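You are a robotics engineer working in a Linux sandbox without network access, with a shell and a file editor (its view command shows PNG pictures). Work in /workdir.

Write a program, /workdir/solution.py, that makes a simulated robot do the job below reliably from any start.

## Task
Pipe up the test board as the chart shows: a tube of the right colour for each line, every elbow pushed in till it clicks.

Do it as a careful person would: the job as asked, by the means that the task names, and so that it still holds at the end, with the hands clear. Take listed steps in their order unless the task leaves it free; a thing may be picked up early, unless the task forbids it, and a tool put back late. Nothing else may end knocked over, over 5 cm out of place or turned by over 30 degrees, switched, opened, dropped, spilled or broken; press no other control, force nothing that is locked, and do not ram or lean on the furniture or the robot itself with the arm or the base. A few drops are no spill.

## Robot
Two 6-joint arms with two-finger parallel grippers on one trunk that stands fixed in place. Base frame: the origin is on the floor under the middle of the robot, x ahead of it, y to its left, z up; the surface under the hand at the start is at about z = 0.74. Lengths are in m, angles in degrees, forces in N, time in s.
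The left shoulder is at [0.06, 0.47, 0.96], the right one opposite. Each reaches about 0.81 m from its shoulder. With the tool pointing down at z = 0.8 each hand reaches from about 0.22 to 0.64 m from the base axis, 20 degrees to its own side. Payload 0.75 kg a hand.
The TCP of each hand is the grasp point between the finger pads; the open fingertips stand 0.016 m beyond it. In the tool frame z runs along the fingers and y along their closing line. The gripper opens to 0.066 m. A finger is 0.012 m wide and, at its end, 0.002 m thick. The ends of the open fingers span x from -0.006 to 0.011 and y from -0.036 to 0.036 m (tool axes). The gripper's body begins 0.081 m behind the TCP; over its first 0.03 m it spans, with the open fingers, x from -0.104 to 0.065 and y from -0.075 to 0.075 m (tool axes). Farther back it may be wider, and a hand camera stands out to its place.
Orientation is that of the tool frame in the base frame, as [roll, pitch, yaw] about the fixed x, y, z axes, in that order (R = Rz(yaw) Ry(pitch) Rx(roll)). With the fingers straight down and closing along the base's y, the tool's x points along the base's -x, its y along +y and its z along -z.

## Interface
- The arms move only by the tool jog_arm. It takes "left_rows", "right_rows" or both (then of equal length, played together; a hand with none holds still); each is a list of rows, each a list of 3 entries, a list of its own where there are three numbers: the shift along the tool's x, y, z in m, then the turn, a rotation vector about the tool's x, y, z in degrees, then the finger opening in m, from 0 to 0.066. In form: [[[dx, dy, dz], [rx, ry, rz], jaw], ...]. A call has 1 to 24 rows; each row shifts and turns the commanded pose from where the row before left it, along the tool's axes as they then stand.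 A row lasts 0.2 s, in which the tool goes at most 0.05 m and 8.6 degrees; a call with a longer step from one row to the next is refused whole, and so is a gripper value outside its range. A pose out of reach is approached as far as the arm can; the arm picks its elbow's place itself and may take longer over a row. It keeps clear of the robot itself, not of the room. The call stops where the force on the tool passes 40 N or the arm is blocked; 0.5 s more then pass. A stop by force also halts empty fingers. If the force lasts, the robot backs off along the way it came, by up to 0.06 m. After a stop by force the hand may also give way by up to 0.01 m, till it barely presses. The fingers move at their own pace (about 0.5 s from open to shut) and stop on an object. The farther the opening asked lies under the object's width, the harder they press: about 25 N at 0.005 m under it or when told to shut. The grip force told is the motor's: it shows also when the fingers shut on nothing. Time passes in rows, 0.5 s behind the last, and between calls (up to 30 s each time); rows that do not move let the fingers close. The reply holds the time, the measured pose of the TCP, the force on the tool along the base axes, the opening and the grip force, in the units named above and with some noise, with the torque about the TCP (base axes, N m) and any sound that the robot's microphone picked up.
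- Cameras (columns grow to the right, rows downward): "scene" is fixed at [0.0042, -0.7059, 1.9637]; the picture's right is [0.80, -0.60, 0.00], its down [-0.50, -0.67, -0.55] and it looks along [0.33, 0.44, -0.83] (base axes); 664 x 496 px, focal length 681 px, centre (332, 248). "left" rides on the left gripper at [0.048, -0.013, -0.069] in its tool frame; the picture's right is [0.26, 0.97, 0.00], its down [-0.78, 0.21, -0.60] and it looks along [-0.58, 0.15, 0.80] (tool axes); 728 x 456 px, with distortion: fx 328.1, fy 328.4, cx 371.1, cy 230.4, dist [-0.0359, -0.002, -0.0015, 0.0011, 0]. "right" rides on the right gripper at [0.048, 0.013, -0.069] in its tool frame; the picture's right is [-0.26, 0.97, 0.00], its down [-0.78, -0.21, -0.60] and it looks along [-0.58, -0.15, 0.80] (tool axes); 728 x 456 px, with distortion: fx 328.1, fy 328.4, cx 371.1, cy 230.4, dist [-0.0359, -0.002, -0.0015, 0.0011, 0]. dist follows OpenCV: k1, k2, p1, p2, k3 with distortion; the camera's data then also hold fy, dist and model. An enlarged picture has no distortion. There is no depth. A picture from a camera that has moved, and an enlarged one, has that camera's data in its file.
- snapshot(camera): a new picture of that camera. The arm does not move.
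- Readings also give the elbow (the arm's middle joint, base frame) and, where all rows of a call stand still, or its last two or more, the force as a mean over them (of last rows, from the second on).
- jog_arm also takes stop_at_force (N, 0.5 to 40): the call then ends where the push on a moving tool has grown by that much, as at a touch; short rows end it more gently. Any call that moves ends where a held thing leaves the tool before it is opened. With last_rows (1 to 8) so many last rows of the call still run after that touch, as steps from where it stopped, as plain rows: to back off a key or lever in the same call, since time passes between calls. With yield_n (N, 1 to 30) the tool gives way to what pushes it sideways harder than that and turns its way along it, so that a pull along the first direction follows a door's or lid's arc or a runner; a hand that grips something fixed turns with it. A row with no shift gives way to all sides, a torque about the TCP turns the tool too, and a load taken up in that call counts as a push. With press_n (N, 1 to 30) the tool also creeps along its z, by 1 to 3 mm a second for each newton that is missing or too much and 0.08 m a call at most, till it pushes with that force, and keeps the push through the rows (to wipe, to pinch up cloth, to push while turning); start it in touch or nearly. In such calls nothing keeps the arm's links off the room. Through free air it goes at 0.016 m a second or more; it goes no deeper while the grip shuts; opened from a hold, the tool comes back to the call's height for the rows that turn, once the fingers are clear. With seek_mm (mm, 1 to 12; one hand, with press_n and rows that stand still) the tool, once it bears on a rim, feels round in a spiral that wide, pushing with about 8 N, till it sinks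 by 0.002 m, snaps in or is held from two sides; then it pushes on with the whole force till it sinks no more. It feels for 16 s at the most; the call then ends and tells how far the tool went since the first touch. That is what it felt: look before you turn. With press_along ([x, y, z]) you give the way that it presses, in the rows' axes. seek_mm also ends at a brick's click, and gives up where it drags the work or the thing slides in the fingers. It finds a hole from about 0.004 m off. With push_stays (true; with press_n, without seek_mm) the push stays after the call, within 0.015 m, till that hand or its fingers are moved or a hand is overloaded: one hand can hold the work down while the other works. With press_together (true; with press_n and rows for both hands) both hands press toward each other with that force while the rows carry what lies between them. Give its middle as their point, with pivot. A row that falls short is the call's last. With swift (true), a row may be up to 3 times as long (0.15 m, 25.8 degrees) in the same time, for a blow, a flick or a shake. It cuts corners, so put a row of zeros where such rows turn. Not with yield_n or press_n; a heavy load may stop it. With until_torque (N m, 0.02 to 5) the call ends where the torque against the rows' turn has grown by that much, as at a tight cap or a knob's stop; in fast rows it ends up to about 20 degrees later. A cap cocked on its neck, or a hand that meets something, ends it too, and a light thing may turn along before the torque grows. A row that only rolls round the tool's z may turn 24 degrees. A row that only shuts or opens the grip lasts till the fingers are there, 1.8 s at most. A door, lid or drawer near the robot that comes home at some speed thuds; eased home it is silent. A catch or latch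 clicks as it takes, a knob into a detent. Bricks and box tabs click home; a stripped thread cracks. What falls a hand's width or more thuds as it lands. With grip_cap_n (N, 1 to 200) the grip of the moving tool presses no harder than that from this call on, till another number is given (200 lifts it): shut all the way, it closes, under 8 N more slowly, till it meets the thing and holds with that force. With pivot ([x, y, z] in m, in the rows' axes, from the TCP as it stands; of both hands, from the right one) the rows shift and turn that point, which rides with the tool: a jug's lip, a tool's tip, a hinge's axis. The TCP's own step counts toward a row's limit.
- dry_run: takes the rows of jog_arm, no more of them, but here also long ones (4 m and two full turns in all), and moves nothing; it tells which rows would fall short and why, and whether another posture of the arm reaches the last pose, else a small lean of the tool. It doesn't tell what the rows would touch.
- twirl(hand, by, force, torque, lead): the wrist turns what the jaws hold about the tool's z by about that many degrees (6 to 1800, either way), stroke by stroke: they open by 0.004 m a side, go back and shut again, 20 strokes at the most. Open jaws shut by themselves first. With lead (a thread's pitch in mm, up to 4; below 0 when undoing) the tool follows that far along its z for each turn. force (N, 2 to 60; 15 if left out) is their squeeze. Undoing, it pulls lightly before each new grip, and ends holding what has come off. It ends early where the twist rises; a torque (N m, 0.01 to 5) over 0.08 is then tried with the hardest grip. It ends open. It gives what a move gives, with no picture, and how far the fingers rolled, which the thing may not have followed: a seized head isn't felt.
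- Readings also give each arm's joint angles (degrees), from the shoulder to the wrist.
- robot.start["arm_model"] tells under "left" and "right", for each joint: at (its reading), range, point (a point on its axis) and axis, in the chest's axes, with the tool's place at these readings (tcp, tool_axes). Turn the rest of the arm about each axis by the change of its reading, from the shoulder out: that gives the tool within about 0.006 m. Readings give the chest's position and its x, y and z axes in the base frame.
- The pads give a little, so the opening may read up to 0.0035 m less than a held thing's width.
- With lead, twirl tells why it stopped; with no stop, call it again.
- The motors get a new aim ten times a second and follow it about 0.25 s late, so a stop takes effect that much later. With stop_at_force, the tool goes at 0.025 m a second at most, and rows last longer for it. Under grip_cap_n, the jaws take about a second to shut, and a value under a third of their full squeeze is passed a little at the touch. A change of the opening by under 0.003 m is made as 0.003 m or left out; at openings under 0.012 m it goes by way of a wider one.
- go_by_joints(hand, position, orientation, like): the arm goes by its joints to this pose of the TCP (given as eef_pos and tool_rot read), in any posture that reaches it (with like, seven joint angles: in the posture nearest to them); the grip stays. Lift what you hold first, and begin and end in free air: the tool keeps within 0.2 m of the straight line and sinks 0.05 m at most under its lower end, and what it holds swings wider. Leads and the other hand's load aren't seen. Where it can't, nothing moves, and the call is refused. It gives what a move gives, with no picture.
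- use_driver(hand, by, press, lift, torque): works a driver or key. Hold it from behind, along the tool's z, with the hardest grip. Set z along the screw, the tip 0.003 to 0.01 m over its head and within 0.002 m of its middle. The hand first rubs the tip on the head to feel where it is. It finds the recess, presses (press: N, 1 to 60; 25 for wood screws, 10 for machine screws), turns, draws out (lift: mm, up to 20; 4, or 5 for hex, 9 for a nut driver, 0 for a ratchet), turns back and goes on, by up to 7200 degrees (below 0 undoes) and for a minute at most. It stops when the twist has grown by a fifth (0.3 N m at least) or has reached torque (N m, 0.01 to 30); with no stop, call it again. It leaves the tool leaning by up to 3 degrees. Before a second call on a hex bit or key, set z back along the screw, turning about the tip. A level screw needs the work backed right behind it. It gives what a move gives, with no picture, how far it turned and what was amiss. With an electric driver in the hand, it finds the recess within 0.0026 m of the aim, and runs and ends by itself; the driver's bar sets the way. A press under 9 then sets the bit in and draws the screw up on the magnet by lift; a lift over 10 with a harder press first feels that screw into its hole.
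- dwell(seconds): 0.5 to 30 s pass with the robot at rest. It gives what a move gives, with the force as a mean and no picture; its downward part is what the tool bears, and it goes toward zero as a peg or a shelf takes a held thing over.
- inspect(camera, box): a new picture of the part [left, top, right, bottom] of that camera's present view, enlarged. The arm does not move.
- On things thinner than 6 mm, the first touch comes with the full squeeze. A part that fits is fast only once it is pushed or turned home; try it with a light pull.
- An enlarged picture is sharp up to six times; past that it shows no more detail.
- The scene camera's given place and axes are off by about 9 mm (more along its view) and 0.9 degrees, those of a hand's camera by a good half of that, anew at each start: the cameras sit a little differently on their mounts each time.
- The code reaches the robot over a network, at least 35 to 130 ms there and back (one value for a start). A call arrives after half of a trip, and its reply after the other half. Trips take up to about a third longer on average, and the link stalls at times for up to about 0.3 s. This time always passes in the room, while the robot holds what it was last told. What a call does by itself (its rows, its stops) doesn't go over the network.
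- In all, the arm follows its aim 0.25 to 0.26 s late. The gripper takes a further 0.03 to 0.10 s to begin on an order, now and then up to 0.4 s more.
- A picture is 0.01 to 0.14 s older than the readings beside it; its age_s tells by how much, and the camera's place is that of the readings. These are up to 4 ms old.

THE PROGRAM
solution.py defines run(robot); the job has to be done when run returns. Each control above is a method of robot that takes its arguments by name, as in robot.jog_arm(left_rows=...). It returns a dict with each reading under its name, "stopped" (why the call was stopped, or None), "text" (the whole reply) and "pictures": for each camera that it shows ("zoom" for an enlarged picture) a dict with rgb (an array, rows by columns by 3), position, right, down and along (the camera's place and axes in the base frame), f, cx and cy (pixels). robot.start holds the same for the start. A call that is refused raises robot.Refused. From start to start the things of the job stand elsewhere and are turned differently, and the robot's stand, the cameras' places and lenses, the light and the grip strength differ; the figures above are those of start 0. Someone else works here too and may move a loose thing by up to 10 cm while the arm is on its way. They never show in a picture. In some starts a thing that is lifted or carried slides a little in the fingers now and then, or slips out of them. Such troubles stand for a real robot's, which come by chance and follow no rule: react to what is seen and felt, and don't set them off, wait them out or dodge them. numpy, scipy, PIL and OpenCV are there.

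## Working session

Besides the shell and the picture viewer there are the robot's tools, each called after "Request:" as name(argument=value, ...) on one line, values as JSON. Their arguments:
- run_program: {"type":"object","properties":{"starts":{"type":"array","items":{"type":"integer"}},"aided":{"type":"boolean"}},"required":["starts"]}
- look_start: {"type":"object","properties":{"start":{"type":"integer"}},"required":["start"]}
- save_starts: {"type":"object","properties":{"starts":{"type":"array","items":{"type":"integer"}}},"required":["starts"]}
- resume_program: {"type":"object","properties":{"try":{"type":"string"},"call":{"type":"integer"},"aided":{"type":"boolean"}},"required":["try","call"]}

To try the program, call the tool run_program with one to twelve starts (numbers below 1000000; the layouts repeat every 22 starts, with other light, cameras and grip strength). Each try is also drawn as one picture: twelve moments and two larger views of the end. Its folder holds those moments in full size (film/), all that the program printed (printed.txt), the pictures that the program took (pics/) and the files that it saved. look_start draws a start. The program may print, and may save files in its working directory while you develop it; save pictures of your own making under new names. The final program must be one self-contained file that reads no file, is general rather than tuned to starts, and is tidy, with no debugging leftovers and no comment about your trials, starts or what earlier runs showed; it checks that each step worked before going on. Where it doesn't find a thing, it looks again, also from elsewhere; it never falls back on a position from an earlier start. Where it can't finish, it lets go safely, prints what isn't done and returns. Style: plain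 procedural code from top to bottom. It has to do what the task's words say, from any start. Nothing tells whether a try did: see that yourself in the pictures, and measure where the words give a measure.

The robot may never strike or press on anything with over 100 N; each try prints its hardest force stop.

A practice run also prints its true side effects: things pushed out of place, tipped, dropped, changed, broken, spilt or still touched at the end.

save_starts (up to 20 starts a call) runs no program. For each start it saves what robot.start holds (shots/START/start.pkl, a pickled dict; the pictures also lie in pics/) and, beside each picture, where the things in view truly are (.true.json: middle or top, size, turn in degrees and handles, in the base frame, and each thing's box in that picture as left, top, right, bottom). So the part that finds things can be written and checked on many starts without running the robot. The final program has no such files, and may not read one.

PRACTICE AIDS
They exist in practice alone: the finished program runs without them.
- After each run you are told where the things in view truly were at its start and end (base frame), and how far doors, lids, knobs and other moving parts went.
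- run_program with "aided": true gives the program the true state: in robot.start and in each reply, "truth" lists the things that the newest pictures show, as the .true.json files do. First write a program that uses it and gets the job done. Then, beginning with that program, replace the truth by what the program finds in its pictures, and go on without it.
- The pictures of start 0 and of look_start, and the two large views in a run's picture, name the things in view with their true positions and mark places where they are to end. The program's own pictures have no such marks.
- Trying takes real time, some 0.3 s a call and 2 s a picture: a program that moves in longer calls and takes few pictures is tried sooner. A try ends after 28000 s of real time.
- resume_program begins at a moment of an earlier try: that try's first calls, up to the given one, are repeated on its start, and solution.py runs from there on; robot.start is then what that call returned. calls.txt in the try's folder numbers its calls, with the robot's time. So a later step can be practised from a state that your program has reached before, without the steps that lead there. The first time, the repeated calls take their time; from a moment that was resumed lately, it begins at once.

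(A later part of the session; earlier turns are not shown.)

```bash
cd /workdir; cat src/g_take.py src/h_pick.py
```

```text
# ---------------------------------------------------------------- taking an elbow in the air

WIDTH = {"body": 0.013, "stem": 0.006, "tube": 0.004}
GRIPPED = {"body": np.zeros(3), "stem": np.array([0, 0, 0.028])}  # where the fingers close, in an elbow's frame
CORE = np.array([(0, 0, z) for z in (-4, 5, 13, 19, 24, 29)] + [(9, 0, 0), (16, 0, 0)]) / 1000
HANGING = 0.2  # how far under one outlet the tube's other elbow hangs
LEAD = np.outer([0.02, 0.03, 0.042, 0.056], [1, 0, 0]), np.array([0.006, 0.009, 0.013, 0.018])  # where its tube may run
AROUND = np.vstack([np.zeros(3), np.eye(3), -np.eye(3)])


def pause(seconds):
    take_readings(world.robot.dwell(seconds=seconds))


def body_grasps(leans):
    """Tool poses, in an elbow's frame, that hold its body and leave the stem on the camera's side."""
    rot = turn(1, leans) @ turn(2, np.where(leans > 0, np.pi, 0))
    return frame(rot, -0.007 * rot[..., 2])


def stem_grasps():
    """Tool poses, in an elbow's frame, that hold its stem, and how much less good each one is."""
    slants, bearings, rolls = (v.ravel() * DEG for v in np.meshgrid([20, 40, 60, 75], np.arange(0, 360, 30), [180, 0]))
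    rot = turn(2, bearings) @ turn(1, np.pi + slants) @ turn(2, rolls)
    return (frame(rot, GRIPPED["stem"] - (0.013 - 0.003 * np.sin(slants))[:, None] * rot[..., 2]),
            np.abs(slants - 40 * DEG) + (slants > 70 * DEG) + 0.6 * (rolls == 0) + 3 * np.maximum(0, -rot[:, 0, 2]))


def backed_off(pose, distance):
    return shifted(pose, -np.asarray(distance)[..., None] * pose[..., :3, 2])


def hand_at(hand, poses, jaw):
    balls = hand_balls(hand, jaw)
    return place(poses, balls[:, :3]), balls[:, 3]


def clash_costs(taker, poses, jaw):
    """How close the hand, at these poses and on its way in, comes to the other hand as it is now."""
    other = hand_at(OTHER[taker], tool(OTHER[taker]), opening(OTHER[taker]))
    near, far = (ball_gaps(hand_at(taker, backed_off(poses, back), jaw), other) for back in (0, 0.05))
    bodies = ball_gaps(*[[part[..., FINGER_BALLS:, :], radii[FINGER_BALLS:]] for part, radii in (hand_at(taker, poses, jaw), other)])
    return np.where((near > 0.0025) & (np.minimum(far, bodies) > 0.012), 150 * np.maximum(0, 0.008 - near), np.inf)


def view_postures(hand, points, distance, eyes_before=(), dip=15, fixed={}):
    """Postures from which a camera sees points, about `dip` degrees below it and from a new side."""
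    draw, grip, middle = world.dice.uniform, world.grip[hand], points.mean(axis=0)
    poses = aim_camera(hand, middle, distance * draw(0.85, 1.15, 5000), draw(10, 105, 5000) * DEG,
                       outward(hand, middle) + draw(-100, 100, 5000) * DEG, draw(-np.pi, np.pi, 5000),
                       draw(0.25, 0.45, (5000, 1)), draw(-0.65, 0.65, (5000, 1)) if grip else 0)
    poses = poses[np.isfinite(posture_cost(hand, poses)[1])]
    eyes = (poses @ world.mount[hand])[:, :3, 3]
    own = hand_balls(hand, opening(hand))[:FINGER_BALLS]
    if grip:
        own = np.vstack([own, np.column_stack([place(grip.elbow, CORE), np.full(len(CORE), 0.007)]),
                         np.column_stack([place(grip.elbow, LEAD[0]), LEAD[1]])])
    q, shown = fixed.get(OTHER[hand], joints(OTHER[hand])), world.grip[OTHER[hand]]
    hidden = (is_hidden(eyes, points, (place(poses, own[:, :3]), own[:, 3] + 0.002))
              | is_hidden(eyes, points, arm_balls(OTHER[hand], q)))
    if shown and shown.kind != "tube":
        hidden |= is_hidden(eyes, points, (place(forward(OTHER[hand], q) @ shown.elbow, LEAD[0]), LEAD[1]))
    costs = 3 * (np.arcsin(unit(eyes - middle)[:, 2]) - dip * DEG) ** 2 + 4 * hidden.mean(axis=1)
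    for eye_before in eyes_before:
        costs += 3 * np.maximum(0, np.abs(unit(middle - eyes) @ unit(middle - eye_before)) - 0.65)
    return best_postures({hand: poses}, costs + restlessness(len(costs)), 0.025, fixed)


def look_at(hand, points, distance, eyes_before=(), dip=15):
    go_to_first(view_postures(hand, points, distance, eyes_before, dip), "look at the elbow")


def restlessness(count):
    """Chance costs that grow with each mishap, so that a step is not tried the same way again."""
    return world.dice.uniform(0, 0.05 + min(world.mishaps, 3), count)


def eye(hand):
    return camera_at(hand, joints(hand))[:3, 3]


def thickness(views, colour, points):
    """For each view, how deep the points lie within what has that colour."""
    depths = []
    for view in views:
        pixels = project(view, points)
        depth = sample(depth_in(has_colour(view, colour)), pixels) * pixel_size(view, points)
        depths.append(np.where(in_picture(view, pixels), depth, -0.01))
    return np.array(depths)


def elbow_votes(view, points):
    """For each point: 1 if the view shows something as thick as an elbow there, -1 if not, 0 if it cannot tell."""
    pixels, scale = project(view, points), pixel_size(view, points)
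    inside = depth_in(has_colour(view, world.colour))
    size = 2 * int(0.01 / max(np.median(scale), 0.0002)) + 1
    depth, widest = (sample(image, pixels) * scale for image in (inside, cv2.dilate(inside, np.ones((size, size)))))
    votes = np.clip((depth - 0.003) / 0.002, -1, 1)
    dark = sample(softened(view).max(axis=-1), pixels) < 55
    return np.where((votes < 0) & dark, -0.3, votes) * (in_picture(view, pixels) & (scale > 0) & ((widest < 0.011) | (votes < 0)))


def search_space(middle, reach):
    """Points within reach of `middle` at which a free elbow of the tube in work can be."""
    points = lattice(middle, (reach,) * 3, 0.004).reshape(-1, 3)
    points = points[length(points - middle) < reach]
    possible = room_distance(points) > 0.004
    for port in world.filled:
        possible &= length(points - seat_of(port) + BULK[2] * UP) > 0.017
    for hand in holders():
        possible &= length(points - outlet(hand, joints(hand))) < TUBE_LENGTH - 0.015
        if world.grip[hand].kind != "tube":
            possible &= length(points - place(held_elbow(hand), BULK)) > 0.024
    return points[possible]


def wait_till_still(hand, colour, point):
    """Wait till a hanging elbow has stopped swinging."""
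    for _ in range(6):
        views = []
        for _ in range(3):
            views.append(close_up(hand, point, 0.06) or snapshot(hand))
            time.sleep(0.15)
        scale = pixel_size(views[0], point)
        depths = [depth_in(has_colour(view, colour)) * scale for view in views]
        thick = (depths[0] > 0.002) & (depths[0] < 0.007)
        swing = max(np.percentile(np.abs(depth - depths[0])[thick], 85) for depth in depths[1:]) if thick.any() else 0
        note("swing", swing)
        if swing < 0.001:
            return
        pause(np.clip(swing * 2000, 3, 15))


def find_elbow(hand, middle, reach, dip=15):
    """The pose of the elbow that is within `reach` of `middle`, and points of the tube near it."""
    points, colour = search_space(middle, reach), world.colour
    if not len(points):
        raise Setback("there is no room for the elbow where it should be")
    score, views, details, spot = -0.5 * (length(points - middle) / reach) ** 2, [], [], middle
    set_jaw(hand, JAW_OPEN)
    for count in range(9):
        sure = count > 1 and score.max() > 1.1
        look_at(hand, spot + (0.02 if sure else min(reach, 0.05)) * AROUND, 0.18 if sure or reach < 0.03 else 0.28,
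                [view.pose[:3, 3] for view in views[-2:]], dip)
        if not views:
            wait_till_still(hand, colour, middle)
        views.append(snapshot(hand))
        details.append(views[-1])
        score += elbow_votes(views[-1], points)
        spot = points[(score > score.max() - 0.5) & (length(points - points[score.argmax()]) < 0.018)].mean(axis=0)
        note("spot", spot - middle, score.max())
        if score.max() < 1.1:
            continue
        details[-1] = close_up(hand, spot, 0.04) or views[-1]
        shown = [view for view in details if thickness([view], colour, spot[None]).min() > 0.001][-3:]
        if len(shown) == 3:
            elbow, share = sharpen_elbow(shown, colour, match_elbow(shown, colour, any_way_round(spot)))
            note("hanging", 0, share, elbow[:3, 3], "stem", elbow[:3, 2], "arm", elbow[:3, 0], views=shown, elbow=elbow)
            if share > 0.76 - 0.04 * min(count, 6):
                around = lattice(spot + [0, 0, 0.02], (0.06, 0.06, 0.07), 0.0025).reshape(-1, 3)
                around = around[length(around - place(elbow, BULK)) > 0.022]
                return elbow, around[thickness(views[-3:], colour, around).min(axis=0) > 0]
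            score[length(points - spot) < 0.025] -= 1.5 * (share < 0.3)
    note("LOST", views=views, elbow=frame(origin=middle))
    raise Setback("the elbow was not found")


def arrange(taker, shown, elbows, show_costs, grasps, grasp_costs, jaw, upward=3):
    """Choose among poses of the holding hand, each with the elbow's pose, and among grasps for the other."""
    holder = OTHER[taker]
    held, held_cost = posture_cost(holder, shown)
    held_cost = show_costs + np.where(show_costs < 0, 0, held_cost + 0.15 * length(held - joints(holder)))
    usable = np.nonzero(np.isfinite(held_cost))[0]
    usable = usable[(load_slack({holder: held[usable]}, [holder]) > -lenience()) | (show_costs[usable] < 0)]
    poses = elbows[usable, None] @ grasps
    (at, at_cost), (before, before_cost) = posture_cost(taker, poses), posture_cost(taker, backed_off(poses, 0.05))
    cost = grasp_costs + restlessness(len(grasps)) + at_cost + before_cost + upward * np.maximum(0, poses[..., 2, 2]) + held_cost[usable, None]
    order = np.argsort(cost, axis=None)[:min(np.isfinite(cost).sum(), 3000)]
    for first in range(0, len(order), 100):
        m, g = np.unravel_index(order[first:first + 100], cost.shape)
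        near, far = ({holder: held[usable[m]], taker: q[m, g]} for q in (at, before))
        bodies = [(middles[:, FINGER_BALLS:], radii[FINGER_BALLS:]) for middles, radii in (arm_balls(hand, near[hand]) for hand in HANDS)]
        free = ((gaps_at(near, {taker: jaw}) > 0.0025) & (gaps_at(far, {taker: jaw}) > 0.012) & (ball_gaps(*bodies) > 0.012)
                & (np.minimum(*[room_gaps(balls) for balls in bodies]) > 0.04) & (load_slack(far, [taker]) > -lenience()))
        if free.any():
            n = free.argmax()
            note("arranged", usable[m[n]], g[n], cost[m[n], g[n]], "taker z", poses[m[n], g[n], :3, 2], "holder z", shown[usable[m[n]], :3, 2])
            return usable[m[n]], grasps[g[n]]
    raise Setback("no way to take the elbow was found")


def meeting_points(count, low=False):
    """Places over the board where both hands can work on an elbow; low ones for a hanging end."""
    if world.anchor is not None:
        return world.anchor + world.dice.uniform([-0.13, -0.13, 0.07], [0.06, 0.13, 0.18], (count, 3))
    return world.dice.uniform([0.34, -0.09, 1.07], [0.47, 0.09, 1.17], (count, 3)) - 0.18 * low * UP


def tube_costs(hand, grasps, jaw, seen, source):
    """How much the tube is in each grasp's way, given points on it and where it comes from, in the elbow's frame."""
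    seen, chord = seen[::len(seen) // 150 + 1], np.linspace(0, source, 16)
    chord = chord[length(chord) > 0.07]
    tube = np.vstack([seen, chord, source]), np.concatenate([np.zeros(len(seen)), np.full(len(chord), 0.02), [0]])
    gaps = np.min([ball_gaps(hand_at(hand, backed_off(grasps, back), jaw), tube) for back in (0, 0.015, 0.03, 0.05)], axis=0)
    return 300 * np.maximum(0, 0.007 - gaps)


def refit(views, expected):
    """The pose of an elbow that is about as expected, and the share of its outline that fits."""
    views = [view for view in views if view]
    if not views:
        return expected, 0
    fit = sharpen_elbow(views, world.colour, expected, expected)
    if fit[1] < 0.8:
        guesses = expected @ nudge(world.dice.normal(0, [0.15] * 3 + [0.003] * 3, (30, 6)))
        match = match_elbow(views, world.colour, guesses, expected, (60, 3e5))
        fit = max(fit, sharpen_elbow(views, world.colour, match, expected), key=lambda fit: fit[1])
    note("refit", fit[1], "shift", (inverse(expected) @ fit[0])[:3, 3] * 1000, "turn", rotvec(expected[:3, :3].T @ fit[0][:3, :3]) / DEG, views=views, elbow=fit[0])
    return fit


def squared_up(kind, elbow):
    """An elbow's pose in the tool's frame once the closing fingers have turned and centred it."""
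    closing = np.eye(3)[1]
    across = elbow[:3, 1] * np.sign(elbow[1, 1]) if kind == "body" else unit(closing - elbow[1, 2] * elbow[:3, 2])
    rot = Rotation.from_rotvec(unit(np.cross(across, closing)) * angle_between(across, closing)).as_matrix() @ elbow[:3, :3]
    return frame(rot, place(elbow, GRIPPED[kind]) * [1, 0, 1] - rot @ GRIPPED[kind])


def held_elbow(hand):
    return tool(hand) @ world.grip[hand].elbow


def hold(hand, kind, elbow):
    world.grip[hand] = Record(kind=kind, elbow=elbow, outlet=place(elbow, OUTLET), way=elbow[:3, 0], spent=0)


def holders():
    return [hand for hand in HANDS if world.grip[hand]]


def let_go(hand):
    """Open a hand and draw it back along its fingers."""
    if world.grip[hand]:
        world.grip[hand], world.hanging = None, -HANGING * UP
    set_jaw(hand, min(opening(hand) + 0.014, JAW_OPEN))
    draw_back(hand, -0.05 * tool(hand)[:3, 2])


def check_grips():
    for hand in holders():
        if opening(hand) < WIDTH[world.grip[hand].kind] - 0.0032:
            world.strayed |= holders() == [hand]
            let_go(hand)
            raise Setback(f"the tube slipped out of the {hand} hand")


def views_of_held(holder):
    return [close_up(hand, place(held_elbow(holder), [0, 0, 0.012]), 0.03) for hand in HANDS]


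def see_held(holder, views):
    """Measure anew how the elbow sits in a hand."""
    check_grips()
    grip = world.grip[holder]
    elbow, share = refit(views, tool(holder) @ squared_up(grip.kind, grip.elbow))
    if share < 0.3:
        raise Setback("the elbow is not in the fingers as it should be")
    hold(holder, grip.kind, inverse(tool(holder)) @ elbow)


def close_on(taker, elbow, grasp, kind):
    """Go in from where the hand waits, look once more, and close on the elbow."""
    waiting, spot = tool(taker), place(elbow, GRIPPED[kind])
    glide(taker, backed_off(elbow @ grasp, 0.013), stride=0.015)
    seen, share = refit([close_up(taker, place(elbow, [0, 0, 0.012]), 0.035)], elbow)
    shift, sight = place(seen, GRIPPED[kind]) - spot, unit(spot - eye(taker))
    note("last", share, "along", shift @ sight * 1000, "across", length(np.cross(shift, sight)) * 1000, kind)
    shift -= 0.6 * sight * (shift @ sight)
    if share < 0.4 or length(shift) > 0.008:
        glide(taker, waiting, stride=0.015)
        raise Setback("the elbow is not where it was")
    elbow = shifted(elbow, shift)
    glide(taker, elbow @ grasp, stride=0.008)
    settle(taker, elbow @ grasp, 0.0013, 3)
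    note("settled", misfit(tool(taker), elbow @ grasp)[0])
    expected = squared_up(kind, inverse(tool(taker)) @ elbow)
    set_jaw(taker, 0)
< truncated lines 291-310 >
..., elbow, grasps[choice], "body")


def free_end(holder, hangs):
    """The middle and the reach of the space in which a free end of the held tube must be."""
    grip = world.grip[holder]
    if hangs:
        return outlet(holder, joints(holder)) + world.hanging, 0.17
    return place(tool(holder), 0.35 * grip.stub + 0.65 * grip.outlet) - 0.012 * UP, grip.spent + 0.025


def take_free_end(taker, kind, grasps, costs, hangs):
    """Take the elbow that hangs from the other hand, or else the one that sticks out of it."""
    holder, jaw = OTHER[taker], WIDTH[kind] + 0.022
    for _ in range(5):
        check_grips()
        elbow, tube = find_elbow(taker, *free_end(holder, hangs))
        now = tool(holder)
        if hangs:
            world.hanging = elbow[:3, 3] - outlet(holder, joints(holder))
        in_way = tube_costs(taker, grasps, jaw, place(inverse(elbow), tube), place(inverse(elbow), outlet(holder, joints(holder))))
        in_way += clash_costs(taker, elbow @ grasps, jaw)
        swivel, lean = turn(2, world.dice.uniform(-np.pi, np.pi, 2000)), world.dice.normal(0, [0.4, 0.4, 0], (2000, 3))
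        spots = meeting_points(2000, hangs)
        swivel[0], lean[0], spots[0] = np.eye(3), 0, elbow[:3, 3]
        turned = swivel @ Rotation.from_rotvec(lean).as_matrix()
        carried = swivel if hangs else turned
        shown = frame(turned @ now[:3, :3], spots - carried @ (elbow[:3, 3] - now[:3, 3]))
        elbows = frame(carried @ elbow[:3, :3], spots)
        choice, grasp = arrange(taker, shown, elbows, np.append(-1.5, length(lean[1:])), grasps, costs + in_way, jaw,
                                0.5 if hangs else 3)
        if choice == 0:
            set_jaw(taker, jaw)
            travel(taker, backed_off(elbow @ grasp, 0.05))
            return close_on(taker, elbow, grasp, kind)
        make_room(taker)
        travel(holder, shown[choice], stride=0.02)
        if hangs:
            world.hanging = elbows[choice, :3, 3] - outlet(holder, joints(holder))
    raise Setback("the elbow does not hang as needed")


def take_over(taker, kind, grasps, costs):
    """Take the elbow out of the other hand."""
    holder, jaw = OTHER[taker], WIDTH[kind] + 0.018
    set_jaw(taker, jaw)
    look_at(taker, place(held_elbow(holder), CORE), 0.17, [eye(holder)])
    see_held(holder, views_of_held(holder))
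    elbows = frame(Rotation.random(6000, random_state=world.dice).as_matrix(), meeting_points(6000))
    shown = elbows @ inverse(world.grip[holder].elbow)
    toward = -UP if world.anchor is None else unit(world.anchor - elbows[:, :3, 3])
    costs = costs + clash_costs(taker, held_elbow(holder) @ grasps, jaw)
    choice, grasp = arrange(taker, shown, elbows, 1 - np.sum(elbows[:, :3, 0] * toward, axis=1), grasps, costs, jaw)
    waiting = backed_off(elbows[choice] @ grasp, 0.05)
    if not go({holder: solve_joints(holder, shown[choice])[0], taker: solve_joints(taker, waiting)[0]}, stride=0.03):
        make_room(taker)
        travel(holder, shown[choice], stride=0.03)
        travel(taker, waiting)
    see_held(holder, views_of_held(holder))
    close_on(taker, held_elbow(holder), grasp, kind)
    let_go(holder)


# ---------------------------------------------------------------- picking a tube up

PICK_JAW = 0.022


def survey(area):
    """Find the tubes in an area; on a hand's side, first where they were last."""
    aims, known, views = table_points(area, 0.03), world.tubes[area], []
    if known and area != "board":
        lines = np.vstack([tube.line[::3] for tube in known])
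        aims = aims[length(aims[:, None, :2] - lines[:, :2]).min(axis=1) < 0.05]
    for hand in pickers(area):
        park(OTHER[hand])
        own = aims[SIDE[hand] * (aims[:, 1] - world.board[1, 3]) < 0.1] if area == "board" else aims
        views += look_over(hand, own, 7 if known or area == "board" else 10)
    if area == "board" and "pop" in world.heard:
        world.heard.discard("pop")
        for line in world.lines:
            maps = [stack_maps(view, [has_colour(view, line.colour)]) for view in views]
            world.filled -= {port for port in line.ports if evidence(views, maps, seat_of(port)[None])[0].max() < 0.5}
    world.tubes[area] = find_tubes(views, table_points(area, 0.004), 0.064 if area == "board" else 0.04)
    world.last_survey = area
    note("tubes", area, *[f"{tube.colour}:{tube.score:.0f}{'*' * len(tube.ports)}" for tube in world.tubes[area]], keep=views if area == "board" else None)
    if area != "board" and len(world.tubes[area]) < len(known):
        world.tubes[area] = []
        survey(area)


def pickers(area):
    return HANDS if area == "board" else [area]


def tube_balls(tubes):
    """Balls that fill tubes and their elbows."""
    middles = np.vstack([tube.line for tube in tubes])
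    return middles, np.concatenate([np.r_[0.014, np.full(len(tube.line) - 2, 0.0025), 0.014] for tube in tubes])


def burden(tube, tubes):
    """How many of the other tubes lie on this one."""
    own, count = tube_balls([tube]), 0
    for other in tubes:
        middles, radii = tube_balls([other])
        offsets = middles - own[0][:, None]
        over = length(offsets[..., :2]) < np.maximum(radii, own[1][:, None]) + 0.002
        count += other is not tube and bool(np.any(over & (offsets[..., 2] > 0.0005)))
    return count


def finger_costs(hand, poses, jaws, others):
    """How much the balls `others` are in the way of a hand that comes down to poses and closes."""
    gaps = []
    for back, jaw in [(0.04, jaws[0]), (0.02, jaws[0])] + [(0, jaw) for jaw in jaws]:
        gaps.append(ball_gaps(hand_at(hand, backed_off(poses, back), jaw), others))
    return 400 * np.maximum(0, 0.004 - np.min(gaps, axis=0))


def tube_grasp(hand, tube, tubes):
    """The best way to pinch a tube near one of its elbows."""
    line = tube.line.copy()
    line[2:-2] = (line[1:-3] + 2 * line[2:-2] + line[3:-1]) / 4
    choices = []
    for path in [line] if tube.ports else [line, line[::-1]]:
        for n in range(4, min(22, len(path) - 6)):
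            along = unit(path[n + 1] - path[n - 1])
            across = unit(np.cross(along, UP))
            pitch, lean, flip = (v.ravel() * DEG for v in np.meshgrid(np.arange(-45, 46, 15), np.arange(-30, 31, 15), [0, 180]))
            rot = np.column_stack([along, across, np.cross(along, across)]) @ turn(0, lean) @ turn(1, pitch) @ turn(2, flip)
            poses = frame(rot, path[n] - (TIP - 0.007) * rot[..., 2])
            balls = hand_at(hand, poses, PICK_JAW)
            sunk = np.maximum(0, (floor_under(balls, 0.003) + balls[1] - balls[0][..., 2]).max(axis=1))
            poses = backed_off(poses, sunk / np.maximum(-rot[:, 2, 2], 0.3))
            cost = (abs(STUB + (n - 1) * STEP - 0.05) / 0.03 + 300 * max(0, 0.04 - length(path[n] - path[0]))
                    + 1.5 * angle_between(path[n + 2] - path[n], path[n] - path[n - 2]) + 1.5 * pitch ** 2 + lean ** 2
                    + 2 * (1 + rot[:, 2, 2]) + 0.3 * (flip > 0) + 150 * sunk + 1500 * np.maximum(0, sunk - 0.006)
                    + posture_cost(hand, poses)[1] + posture_cost(hand, shifted(poses, 0.05 * UP))[1])
            middles, radii = tube_balls(tubes)
            foreign = (length(middles - path[n]) > 0.02) | (length(middles[:, None] - path[n - 3:n + 6]).min(axis=1) > 0.002)
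            for k in np.argsort(cost)[:4]:
                if np.isfinite(cost[k]):
                    gap = room_gaps(arm_balls(hand, solve_joints(hand, shifted(poses[k], 0.01 * UP))[0], PICK_JAW))
                    total = (cost[k] + 600 * max(0, 0.006 - gap) + world.dice.uniform(0, 0.1 + world.mishaps)
                             + finger_costs(hand, poses[k], (PICK_JAW, 0.012, 0.004), (middles[foreign], radii[foreign])))
                    choices.append(Record(cost=total, pose=poses[k], path=path, at=n, low=sunk[k] > 0.003))
    return min(choices, key=lambda choice: choice.cost, default=Record(cost=np.inf))


def tube_offset(hand, grasp):
    """How far to the side of the fingers' middle the hand's camera sees the tube; None if it is gone."""
    view = close_up(hand, grasp.path[grasp.at], 0.04)
    if view is None:
        return 0
    shifts = np.arange(-0.008, 0.0081, 0.0005)
    points = grasp.path[grasp.at - 2:grasp.at + 3] + shifts[:, None, None] * grasp.pose[:3, 1]
    depth = np.minimum(thickness([view], world.colour, points)[0], 0.002).mean(axis=1)
    note("offset", shifts[depth.argmax()], depth.max(), image=view.rgb[..., ::-1])
    return shifts[depth.argmax()] if depth.max() > -0.001 else None


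def come_down(hand, pose):
    """Go down to a pose, or till the fingertips rest lightly on what is under them."""
    free = world.reply[hand + "_ft_force"][2]
    for _ in range(2):
        glide(hand, pose, stride=0.006)
        push = world.reply[hand + "_ft_force"][2] - free
        if push > 12:
            glide(hand, shifted(tool(hand), 0.0003 * UP), stride=0.006)
        if push > 6 or tool(hand)[2, 3] < pose[2, 3] + 0.002:
            break


def unrack(hand, tube):
    """Lift one of a tube's elbows out of the hole it stands in and lay it down; False if none stands in one."""
    for end in sorted((tube.line[0], tube.line[-1])[:2 - len(tube.ports)], key=lambda end: -end[2]):
        spot = place(inverse(world.board), end)
        if end[2] > TABLE_Z + 0.028 and (abs(spot[0]) > 0.18 or length((spot - PORT_POINTS) * FLAT).min() < 0.008):
            elbow, points = find_elbow(hand, end, 0.018, 40)
            if elbow[2, 2] < -0.95:
                take_standing(hand, elbow, points)
                try:
                    glide(hand, shifted(tool(hand), 0.024 * UP), stride=0.006)
                    glide(hand, shifted(tool(hand), 0.035 * elbow[:3, 0]), stride=0.01)
                finally:
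                    let_go(hand)
                return True
    return False


def pinch(hand, grasp):
    """Pinch a tube where it lies; returns how the hand holds it."""
    set_jaw(hand, PICK_JAW)
    travel(hand, backed_off(grasp.pose, 0.06))
    glide(hand, backed_off(grasp.pose, 0.025), stride=0.02)
    offset = tube_offset(hand, grasp)
    if offset is None:
        glide(hand, backed_off(grasp.pose, 0.06))
        raise Setback("the tube is no longer where it was")
    pose = shifted(grasp.pose, offset * grasp.pose[:3, 1])
    settle(hand, backed_off(pose, 0.015), 0.002, 2)
    come_down(hand, shifted(pose, -0.002 * grasp.low * UP))
    note("down", place(inverse(pose), tool(hand)[:3, 3]), grasp.low, grasp.cost)
    set_jaw(hand, 0)
    if not 0.001 < opening(hand) < 0.0045:
        let_go(hand)
        raise Setback("the fingers missed the tube")
    stub, before, spot, after = place(inverse(tool(hand)), grasp.path[[0, grasp.at - 1, grasp.at, grasp.at + 1]])
    way = unit(after - before)
    return Record(kind="tube", outlet=spot * [1, 0, 1] + 0.02 * way, way=way, stub=stub, spent=STEP * grasp.at + 0.007)


def peel(hand, way, far):
    """Peel the pinched tube off the table toward its far end, till it hangs from the hand."""
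    draw = world.dice.uniform
    glide(hand, shifted(tool(hand), 0.05 * UP), stride=0.015)
    spots = draw([0.3, -0.3, 0], [0.6, 0.3, 0], (3000, 3)) + [0, -0.2 * SIDE[hand], TABLE_Z + 0.33]
    poses = tool_pose(spots, draw(0, 70, 3000) * DEG, outward(hand, far) + draw(-1, 1, 3000), draw(-np.pi, np.pi, 3000))
    lower, lower_costs = posture_cost(hand, shifted(poses, -0.14 * UP))
    costs = 25 * length((spots - far)[:, :2]) + lower_costs + (poses[:, :3, :3] @ way)[:, 2]
    top = go_to_first(((n, {hand: lower[n]}) for n, _ in best_postures({hand: poses}, costs)), "lift the tube", stride=0.025)
    glide(hand, poses[top], stride=0.02)


def pick(hand, grasp):
    """Pick a tube up; if it will not come, put it back."""
    grip, spot = pinch(hand, grasp), tool(hand)
    try:
        if world.anchor is None:
            peel(hand, grip.way, grasp.path[-1])
        else:
            glide(hand, shifted(spot, 0.05 * UP + 0.025 * unit(world.anchor - spot[:3, 3])), stride=0.01)
    except Setback:
        world.strayed = True
        go({hand: solve_joints(hand, shifted(spot, 0.025 * UP))[0]}, stride=0.02)
        let_go(hand)
        raise
    world.grip[hand], world.hanging = grip, (grip.spent - HANGING - 0.03) * UP
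    check_grips()


def present(hand):
    """Hold the tube over the board, with its short end toward the other hand."""
    draw, stub = world.dice.uniform, world.grip[hand].stub
    spots = meeting_points(3000)
    poses = tool_pose(spots, draw(20, 100, 3000) * DEG, outward(hand, spots.mean(axis=0)) + draw(-1, 1, 3000), draw(-np.pi, np.pi, 3000))
    poses = shifted(poses, spots - place(poses, stub))
    wanted = unit(world.shoulder[OTHER[hand]] - spots.mean(axis=0) + 0.3 * UP)
    costs = 2 * angle_between(poses[:, :3, :3] @ stub - poses[:, :3, 2] * TIP, wanted) ** 2 + restlessness(3000)
    go_to_first(best_postures({hand: poses}, costs - 15 * spots[:, 2] * (world.anchor is not None)), "show the tube", stride=0.025)


def bring_outlet(hand, spots, costs, purpose):
    """Bring the place where the tube leaves a hand to one of the spots, with the tube pointing down."""
    grip = world.grip[hand]
    poses = frame(Rotation.random(len(spots), random_state=world.dice).as_matrix())
    poses = shifted(poses, spots - place(poses, grip.outlet))
    costs = costs + 2 * poses[:, 2, :3] @ grip.way + 2 * np.maximum(0, poses[:, 2, 2] + 0.3) + restlessness(len(spots))
    go_to_first(best_postures({hand: poses}, costs), purpose, stride=0.025)


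def give_up_end(hand):
    """Raise the tube well over the board, and let the end that is in one hand drop."""
    draw, spots = world.dice.uniform, meeting_points(1000)
    spots = {OTHER[hand]: spots, hand: spots + draw([-0.1, 0, -0.12], [0.1, 0.2, 0], (1000, 3)) * [1, -SIDE[hand], 1]}
    poses = {side: forward(side, reach_with_wrist(side, spots[side], joints(side)[3:] * draw(0.6, 1, (1000, 3)))) for side in HANDS}
    go_to_first(best_postures(poses, np.zeros(1000)), None, stride=0.025)
    let_go(hand)


def put_down(hand):
    """Lay the held tube on the hand's side of the table; with one end seated, as far that way as it reaches."""
    draw = world.dice.uniform
    make_room(OTHER[hand])
    if world.anchor is None:
        spots = place(world.board, draw([0.22, 0.02, 0.25], [0.32, 0.1, 0.28], (4000, 3)) * [SIDE[hand], 1, 1])
        bring_outlet(hand, spots, 0, None)
        spots = tool(hand)[:3, 3] * FLAT + draw([-0.16, -0.03, TABLE_Z + 0.045], [-0.1, 0.03, TABLE_Z + 0.06], (2000, 3))
        world.grip[hand] = None
    else:
        spots = world.anchor + draw([-0.15, -0.17, 0.015], [0.1, 0.17, 0.04], (2000, 3))
    poses = forward(hand, reach_with_wrist(hand, spots, joints(hand)[3:] * draw(0.3, 1, (2000, 3))))
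    go_to_first(best_postures({hand: poses}, 8 * SIDE[hand] * spots[:, 1]), None, stride=0.02)
    let_go(hand)
    world.strayed |= abs(tool(hand)[1, 3] - world.board[1, 3]) < 0.2
    world.unsure.add(hand)
    world.tubes[hand] = []
```

```bash
cd /workdir; cat src/i_insert.py src/y_note.py src/z_main.py
```

```text
# ---------------------------------------------------------------- pushing an elbow home

STIFFNESS = np.array([240, 240, 240, 90, 90, 30])  # of the joints, in N m per radian
BEARINGS = np.arange(0, 360, 5) * DEG
LEANS = np.array([30, 35, 40]) * DEG


def seatings(hand, port, elbow):
    """Tool poses that seat an elbow, held as given, in a port, one for each bearing of its arm; and their costs."""
    seats = frame(turn(2, BEARINGS) @ turn(0, np.pi), seat_of(port))
    poses = seats @ inverse(elbow)
    q, costs = posture_cost(hand, poses)
    middles, radii = arm_balls(hand, q, 0.026)
    gaps = room_distance(middles) - radii
    costs = 3 * (costs + posture_cost(hand, shifted(poses, 0.05 * UP))[1]) + 300 * np.maximum(0, 0.012 - gaps[:, FINGER_BALLS:].min(axis=1))
    for other in set(world.line.ports) - {port}:
        chord = seat_of(other) - place(seats, OUTLET)
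        if other in world.filled:
            costs += 100 * np.maximum(0, length(chord + 0.05 * UP) - SPAN + 0.01)
        costs += 4 * np.maximum(0, -np.sum(unit(chord) * seats[:, :3, 0], axis=1) - 0.3)
    tube = place(seats, np.linspace([0.01, 0, 0], [0.07, 0, 0], 13))
    for other in PORTS:
        if other != port:
            near = np.exp(-(length((tube - mouth(other))[..., :2]) / 0.015) ** 2) * np.linspace(1, 0.3, 13)
            costs = costs + (1 if other in world.filled else 5) * near.max(axis=1)
    return poses, np.where(gaps.min(axis=1) > -0.002, costs, np.inf)


def seating_cost(hand, port, elbow):
    """How hard it is to seat an elbow, held as given, going by the better of the bearings."""
    return np.minimum(np.sort(seatings(hand, port, elbow)[1])[:8], 10).mean()


def stretch():
    """Draw the tube straight between the hands, to take out the bends that it has kept."""
    draw = world.dice
    middles, rot = draw.uniform([0.33, -0.06, 0.92], [0.5, 0.06, 1.15], (20000, 3)), Rotation.random(20000, random_state=draw).as_matrix()
    poses, costs = {}, 0
    for hand, way in zip(HANDS, (0, np.pi)):
        awry = draw.normal(0, 0.3, (20000, 3)) * [0, 1, 1]
        end = frame(rot @ turn(2, way), middles) @ frame(turn(0, draw.uniform(-np.pi, np.pi, 20000)), (0.0015 - TAUT / 2, 0, 0))
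        poses[hand] = end @ frame(Rotation.from_rotvec(awry).as_matrix()) @ inverse(frame(origin=OUTLET)) @ inverse(world.grip[hand].elbow)
        costs = costs + 2 * length(awry) ** 2
    world.span = TAUT
    try:
        go_to_first(best_postures(poses, costs), "straighten the tube", stride=0.025)
    finally:
        world.span = SPAN


def over_port(hand, port):
    """Bring the elbow over a port, with the other hand's camera on it; returns the bearing of its arm."""
    poses, costs = seatings(hand, port, world.grip[hand].elbow)

    def choices():
        for n in np.argsort(costs + restlessness(len(costs)))[:30]:
            if np.isfinite(costs[n]):
                q = solve_joints(hand, shifted(poses[n], (SEATED + 0.04) * UP))[0]
                points = np.vstack([place(forward(hand, q) @ world.grip[hand].elbow, CORE[2:6]), mouth(port) + 0.006 * AROUND * FLAT])
                views = view_postures(OTHER[hand], points[:8], 0.21, [camera_at(hand, q)[:3, 3]], 35, {hand: q})
                for _, goals in itertools.islice(views, 1):
                    yield n, goals
    return BEARINGS[go_to_first(choices(), "port " + port, stride=0.03)]


def aligned_on(view, port):
    """A view, shifted so that the port's ring is exactly where the board's plan has it."""
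    if view is not None:
        rings = find_rings(view, frame(origin=mouth(port)), 0.016, 0.016, 0.0004)
        note("ring", view.hand, rings[length(rings) < 0.004] * 1000)
        for ring in rings[length(rings) < 0.004][:1]:
            view.pose = shifted(view.pose, -ring)
    return view


def stem_tip(hand, port):
    """Where the tip of the held elbow's stem is, from a port's mouth."""
    return place(held_elbow(hand), STEM_TIP) - mouth(port)


def upright(hand, port, offset):
    """The tool pose that holds the elbow upright with the stem's tip at `offset` from a port's mouth."""
    elbow = frame(turn(2, world.bearing) @ turn(0, np.pi), mouth(port) + offset + STEM_TIP[2] * UP)
    return elbow @ inverse(world.grip[hand].elbow)


def press(hand, port, offset, force):
    """Bring the stem's tip to `offset` and lean on it with a force."""
    q, further = (solve_joints(hand, upright(hand, port, offset + way * unit(force)))[0] for way in (0, 0.002))
    lean = slopes(hand, q, place(world.grip[hand].elbow, STEM_TIP)) @ force / STIFFNESS
    lead = STICTION * np.clip((further - joints(hand)) / (0.15 * DEG), -1, 1) * np.any(force)
    send({hand: (q - world.offset[hand] + sag(hand, q) + lead + lean)[None]}, stride=0.004, rest=1)
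    note("press", offset * 1000, force, "tip", stem_tip(hand, port) * 1000, world.reply[hand + "_ft_force"])
    check_grips()


def see_at_port(hand, port):
    """Measure where the held elbow is from a port, with both cameras."""
    middle = (mouth(port) + held_elbow(hand)[:3, 3]) / 2
    see_held(hand, [aligned_on(close_up(side, middle, 0.04), port) for side in HANDS])


def hover(hand, port, height):
    """Bring the stem's tip just over a port."""
    for _ in range(4):
        glide(hand, upright(hand, port, height * UP), stride=0.006)
        if length(stem_tip(hand, port) - height * UP) < 0.0015:
            break


def brush_aside(hand, port):
    """Circle round a port with the stem, to push away any tube that runs over it."""
    hover(hand, port, 0.004)
    start = world.dice.uniform(0, 2 * np.pi)
    circle = [0.011 * turn(2, start + angle)[:, 0] for angle in np.arange(0, 400, 30) * DEG]
    q, margin = solve_joints(hand, np.array([upright(hand, port, spot + 0.003 * UP) for spot in circle + [0]]))
    note("hover", stem_tip(hand, port) * 1000)
    follow({hand: q[margin > -2 * DEG]}, stride=0.005)
    note("brushed", stem_tip(hand, port) * 1000)


def feel_for_bore(hand, port, stray):
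    """Set the stem down on a port and slide it to and fro till it sinks in."""
    hover(hand, port, 0.002)
    note("above", np.zeros(3), stem_tip(hand, port) * 1000)
    press(hand, port, stem_tip(hand, port) * FLAT, -3 * UP)
    rim = -0.0022
    for sweep in range(5):
        tip = stem_tip(hand, port)
        if tip[2] < rim:
            if length(tip[:2]) > 0.0045:
                break
            for force in (8, 12):
                press(hand, port, stem_tip(hand, port), -force * UP)
            tip = stem_tip(hand, port)
            if tip[2] < -0.0052:
                return True
            rim = tip[2]
        if sweep == 4 or tip[2] > 0.002 and sweep > 1:
            break
        through = world.dice.normal(0, stray * (sweep > 0), 3) * FLAT
        way = unit(through - tip * FLAT) * (length(tip[:2]) > 0.0015 or sweep > 0)
        press(hand, port, through + 0.001 * way + min(tip[2], 0) * UP, 1.5 * way - 4.5 * UP)
    return False


def enter(hand, port):
    """Put the held elbow's stem into the mouth of a port."""
    world.bearing = over_port(hand, port)
    see_held(hand, views_of_held(hand))
    for attempt in range(4):
        glide(hand, upright(hand, port, 0.014 * UP), stride=0.01)
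        see_at_port(hand, port)
        brush_aside(hand, port)
        if feel_for_bore(hand, port, 0.001 + 0.0003 * attempt):
            return
        glide(hand, upright(hand, port, stem_tip(hand, port) * FLAT + 0.008 * UP), stride=0.006)
    glide(hand, shifted(tool(hand), 0.04 * UP), stride=0.02)
    raise Setback(f"the stem did not find its way into port {port}")


def ease(hand):
    """Loosen the grip for a moment, so that the elbow can right itself in the bore."""
    jog({hand: [[[0, 0, 0], [0, 0, 0], 0]] * 3}, grip_cap_n=4)
    note("eased", opening(hand), world.reply[hand + "_grasp_force"])
    jog({hand: [[[0, 0, 0], [0, 0, 0], 0]] * 3}, grip_cap_n=200)
    note("regripped", opening(hand), world.reply[hand + "_grasp_force"])


def push_home(hand, port):
    """Push straight down with a growing force till the elbow clicks, righting it where it sticks; True if it did."""
    for attempt, forces in enumerate(((14, 17), (12, 16, 19), (12, 16, 20), (16, 20, 24))):
        if attempt or length(stem_tip(hand, port)[:2]) > 0.0015:
            if attempt > 1:
                ease(hand)
            see_at_port(hand, port)
            note("righted", attempt, stem_tip(hand, port) * 1000, held_elbow(hand)[:2, 2] / DEG)
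        over = stem_tip(hand, port) * FLAT
        for force in forces:
            if "snap" not in world.heard and -0.003 > stem_tip(hand, port)[2] > -SEATED - 0.002:
                press(hand, port, over + stem_tip(hand, port)[2] * UP, -force * UP)
        press(hand, port, stem_tip(hand, port), np.zeros(3))
        if "snap" in world.heard:
            return True
    return False


def pull_out(hand, port):
    """Draw an elbow that will not click straight out of its port."""
    for force in (5, 10, 15, 20):
        press(hand, port, stem_tip(hand, port), force * UP)
        if stem_tip(hand, port)[2] > -0.003:
            world.entered = False
            return glide(hand, shifted(tool(hand), 0.04 * UP), stride=0.01)
    press(hand, port, stem_tip(hand, port), np.zeros(3))


def take_again(hand, port):
    """Take an elbow again that has slipped from the fingers and may be left standing in its port."""
    world.entered = False
    elbow, tube = find_elbow(hand, seat_of(port), 0.015, 40)
    if elbow[2, 2] > -0.95 or length(place(elbow, STEM_TIP) - mouth(port)) > 0.016:
        raise Setback(f"the elbow has come out of port {port}")
    world.entered, world.bearing = True, np.arctan2(elbow[1, 0], elbow[0, 0])
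    take_standing(hand, elbow, tube)


def seat(hand, port):
    """Put the held elbow into a port, push it home and let go of it; or go on with that where it broke off."""
    if not world.entered:
        world.heard.discard("snap")
        enter(hand, port)
        world.entered = True
    elif not world.grip[hand] and "snap" not in world.heard:
        take_again(hand, port)
    if "snap" in world.heard and world.grip[hand]:
        press(hand, port, stem_tip(hand, port), np.zeros(3))
    elif "snap" not in world.heard and not push_home(hand, port):
        pull_out(hand, port)
        raise Setback(f"the elbow did not click into port {port}")
    world.filled.add(port)
    world.entered, world.grip[hand] = False, None
    world.anchor = None if world.filled.issuperset(world.line.ports) else seat_of(port)
    set_jaw(hand, 0.026)
    draw_back(hand, 0.05 * UP)


def note(*words, views=None, elbow=None, image=None, keep=None):
    import draw, pickle
    robot = world.robot
    if not hasattr(robot, "say"):
        return print(*words)
    robot.say(*[np.round(w, 4) if isinstance(w, (float, np.floating, np.ndarray)) else w for w in words])
    if views:
        cv2.imwrite(f"n{robot.n:04d}_{words[0]}.jpg", np.hstack([draw.overlay(v, elbow) for v in views]))
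        pickle.dump(([dict(vars(v), rgb=cv2.imencode(".jpg", v.rgb, [1, 97, cv2.IMWRITE_JPEG_SAMPLING_FACTOR, 0x111111])[1]) for v in views], elbow, world.colour),
                    open(f"v{robot.n:04d}_{words[0]}.pkl", "wb"))
    if keep:
        pickle.dump(([dict(vars(v), rgb=cv2.imencode(".jpg", v.rgb, [1, 97, cv2.IMWRITE_JPEG_SAMPLING_FACTOR, 0x111111])[1]) for v in keep], set(world.filled), None),
                    open(f"v{robot.n:04d}_{words[0]}.pkl", "wb"))
    if image is not None:
        cv2.imwrite(f"n{robot.n:04d}_{words[0]}.jpg", image)


def checkpoint():
    import harness, sys
    robot = world.robot
    if hasattr(robot, "say"):
        robot.say("== step", {h: g and g.kind for h, g in world.grip.items()}, "anchor" * (world.anchor is not None), len(world.filled))
        harness.save(sys.modules["sol"], f"cp{robot.n:04d}.pkl")
        robot.steps += 1
        if robot.stop():
            raise SystemError("dev stop")


# ---------------------------------------------------------------- the job

def park(hand):
    travel(hand, tool_pose([0.33, -0.42 * SIDE[hand], 1.02], 10 * DEG, 0, 0))


def make_room(hand):
    """Draw a hand back to its own side, turning it as little as may be."""
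    if -SIDE[hand] * tool(hand)[1, 3] < 0.25:
        spots = world.dice.uniform([0.25, 0.25, 0.95], [0.45, 0.4, 1.15], (300, 3)) * [1, -SIDE[hand], 1]
        poses = forward(hand, reach_with_wrist(hand, spots, joints(hand)[3:] * world.dice.uniform(0.6, 1, (300, 3))))
        go_to_first(best_postures({hand: poses}, np.zeros(300)), "make room")


def body_options(hand, port):
    """Grasps on an elbow's body and their costs; those with which the hand can seat it in a port are the cheapest."""
    grasps = body_grasps(np.append(LEANS, np.array([-25, 20, 55, 70, 90, 110]) * DEG))
    costs = np.array([seating_cost(hand, port, inverse(grasp)) for grasp in grasps[:len(LEANS)]])
    return grasps, np.append(np.minimum(costs - costs.min(), 2), [2.5] * (len(grasps) - len(LEANS)))


def reach_cost(hand, port):
    return min(seating_cost(hand, port, inverse(grasp)) for grasp in body_grasps(LEANS))


def can_seat(hand, port):
    """Whether a hand holds the elbow so that it can well be seated in a port."""
    grip = world.grip[hand]
    return grip.kind == "body" and seating_cost(hand, port, grip.elbow) < reach_cost(hand, port) + 2


def take_other_end(taker):
    """Let the tube hang straight down from the other hand, and take its lower elbow by the stem."""
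    world.hanging = world.hanging * UP
    make_room(taker)
    bring_outlet(OTHER[taker], meeting_points(4000), 0, "let the tube hang")
    take_free_end(taker, "stem", *stem_grasps(), True)


def take_first_end(picker, inserter, port):
    """Pass a tube that has just been picked up to the other hand: by the near elbow, or failing that the far one."""
    taker, free = OTHER[picker], world.anchor is None
    if free and world.mishaps in (2, 4, 5):
        return take_other_end(taker)
    present(picker)
    if taker == inserter and (world.mishaps < 3 or not free):
        take_free_end(taker, "body", *body_options(inserter, port), False)
    else:
        take_free_end(taker, "stem", *stem_grasps(), False)
    let_go(picker)


def open_ports(line):
    return [port for port in line.ports if port not in world.filled]


def in_order(lines):
    """The lines, those first whose ports would be covered by the tubes of the others."""
    ends = np.array([[PORTS[port] for port in line.ports] for line in lines])
    chords = np.linspace(ends[:, 0], ends[:, 1], 20, axis=1)
    covers = np.exp(-(length(chords[:, None, None] - ends[:, :, None]).min(axis=-1) / 0.03) ** 2).sum(axis=-1)
    return [lines[n] for n in np.argsort(covers.sum(axis=1) - covers.sum(axis=0))]


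def open_lines():
    """The lines still to do; those whose tube had to be put down come last."""
    return sorted((line for line in world.lines if open_ports(line)), key=lambda line: line.put_down)


def next_tube(areas):
    """Area, hand, tube, grasp and line to go on with: a tube that lies on top and is easy to take."""
    options, lines = [], open_lines()
    for area in areas:
        tubes = world.tubes[area]
        for tube, hand in itertools.product(tubes, pickers(area)):
            wanted = [line for line in lines if line.colour == tube.colour and tube.ports == world.filled & set(line.ports)]
            aside = np.abs(place(inverse(world.board), tube.line)[:, 0]).min()
            if wanted and (area != "board" or aside < 0.15):
                grasp = tube_grasp(hand, tube, tubes)
                cost = (min(grasp.cost, 50) + 4 * burden(tube, tubes) + max(0, -tube.score - 5) + 0.5 * lines.index(wanted[0])
                        + sum(length(tube.line - spot).min() < 0.01 for spot in world.missed))
                options.append((cost, (area, hand, tube, grasp, wanted[0])))
    return min(options, key=lambda option: option[0], default=(0, None))[1]


def choose_tube():
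    """Look for the next tube: first over the board if one may have come to lie there, then on the sides."""
    if world.strayed or "pop" in world.heard or any(len(open_ports(line)) == 1 for line in world.lines):
        survey("board")
        choice = next_tube(["board"])
        if choice:
            return choice
        world.strayed = False
    while True:
        for area in sorted(world.unsure):
            survey(area)
            world.unsure.discard(area)
        choice = next_tube(HANDS)
        if not choice:
            world.unsure, world.strayed = set(HANDS), True
            raise Setback("no tube was found for a line")
        if choice[0] == world.last_survey:
            return choice
        world.unsure.add(choice[0])


def fetch_tube():
    """Choose the next tube and its line, and pick it up."""
    world.anchor = None
    area, hand, tube, grasp, line = choose_tube()
    world.line, world.colour, world.last_survey, world.stretched, world.steps = line, line.colour, None, False, 0
    line.inserter = min(HANDS, key=lambda side: sum(reach_cost(side, port) for port in open_ports(line)))
    line.ports.sort(key=lambda port: length(mouth(port)[:2] - [0.35, 0]))
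    note("next", hand, line, grasp.cost, burden(tube, world.tubes[area]))
    world.missed.append(tube.line[len(tube.line) // 2])
    park(OTHER[hand])
    if world.mishaps % 4 == 3 or not unrack(hand, tube):
        if not np.isfinite(grasp.cost):
            raise Setback("the tube lies out of reach")
        world.anchor = next((seat_of(port) for port in tube.ports), None)
        pick(hand, grasp)
        world.tubes[area] = [other for other in world.tubes[area] if other is not tube]
    world.missed.pop()


def start_afresh():
    """Put down a tube with which there is no getting on."""
    world.line.put_down += 1
    if world.entered or world.mishaps > 8:
        world.entered, world.strayed = False, True
        for hand in holders():
            let_go(hand)
    if len(holders()) == 2:
        give_up_end(world.line.inserter)
    for hand in holders():
        put_down(hand)


def next_step():
    """Do what comes next, going by what the hands hold."""
    check_grips()
    for hand in HANDS:
        if not world.grip[hand] and room_gaps(arm_balls(hand, joints(hand))) < 0.015:
            draw_back(hand, 0.04 * UP)
    if not holders() and not world.entered:
        return fetch_tube()
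    world.steps += 1
    if world.mishaps > 5 or world.steps > 24:
        return start_afresh()
    inserter, helper, port = world.line.inserter, OTHER[world.line.inserter], open_ports(world.line)[0]
    pinching = [hand for hand in holders() if world.grip[hand].kind == "tube"]
    if world.entered:
        seat(inserter, port)
    elif pinching and len(holders()) == 2:
        give_up_end(pinching[0])
    elif pinching:
        take_first_end(pinching[0], inserter, port)
    elif holders() == [helper]:
        take_over(inserter, "body", *body_options(inserter, port))
    elif len(holders()) == 2:
        if not world.stretched:
            world.stretched = True
            stretch()
        if can_seat(inserter, port) and world.mishaps < 3:
            seat(inserter, port)
        else:
            give_up_end(inserter)
    elif can_seat(inserter, port) and world.anchor is None:
        take_other_end(helper)
    elif can_seat(inserter, port) and world.mishaps != 3:
        seat(inserter, port)
    elif world.grip[inserter].kind == "body" and (world.anchor is not None or world.mishaps < 2):
        take_over(helper, "stem", *stem_grasps())
    else:
        take_other_end(helper)


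def begin(robot):
    start = robot.start
    world.robot = robot
    world.shoulder = {hand: np.round(start["chest position"], 3) + start["arm_model"][hand]["point"][1] for hand in HANDS}
    world.offset = {hand: np.zeros(6) for hand in HANDS}
    world.mount = {hand: nominal_mount(hand) for hand in HANDS}
    world.calibration = np.zeros(31)
    world.board = frame(turn(2, -np.pi / 2), [0.46, -0.03, TABLE_Z + PORT_HEIGHT])
    world.chart, world.chart_box = chart_pose(world.board, np.zeros(3)), ((-0.36, -0.17, -0.3), (0.36, 0.15, 0.03))
    world.read = {}
    world.dice = np.random.default_rng(0)
    world.grip = {hand: None for hand in HANDS}
    world.tubes = {area: [] for area in HANDS + ("board",)}
    world.unsure, world.last_survey, world.strayed, world.missed = set(HANDS), None, False, []
    world.lines, world.line, world.filled, world.entered = [], None, set(), False
    world.anchor, world.span, world.heard, world.mishaps = None, SPAN, set(), 0
    take_readings(start)
    world.command, world.adrift = dict(world.read), set(HANDS)
    world.jaw = {hand: JAW_OPEN for hand in HANDS}
    world.camera_bias = {hand: start["pictures"][hand]["position"] - (tool(hand) @ world.mount[hand])[:3, 3]
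                         for hand in HANDS}
    world.lens = {hand: make_view(hand, start["pictures"][hand]) for hand in HANDS}


def prepare():
    """Calibrate the arms and read the chart."""
    for tries_left in (2, 1, 0):
        try:
            calibrate()
            world.lines = in_order(read_chart())
            return
        except Setback as setback:
            note("SETBACK", setback)
            world.mishaps += 1
            if not tries_left:
                raise


def work():
    """Take step after step till all lines are done; after a setback, go on from where things stand."""
    world.mishaps = 0
    for _ in range(300):
        checkpoint()
        try:
            if not open_lines() and "pop" not in world.heard:
                return
            next_step() if open_lines() else survey("board")
            world.mishaps = 0
        except Setback as setback:
            note("SETBACK", setback)
            world.mishaps += 1
            if world.mishaps > 12:
                raise
    raise Setback("there were too many setbacks")


def clear_hands():
    """Put down what is still held, and draw both hands back to their sides."""
    for _ in range(3):
        try:
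            if holders():
                start_afresh()
            for hand in sorted(HANDS, key=lambda hand: SIDE[hand] * tool(hand)[1, 3]):
                park(hand)
            return
        except Setback:
            world.mishaps += 5


def run(robot):
    begin(robot)
    try:
        prepare()
        work()
    except Setback as setback:
        left = ", ".join("-".join(line.ports) for line in open_lines()) or "all lines"
        print(f"Not done: {left} ({setback}).")
    clear_hands()
```

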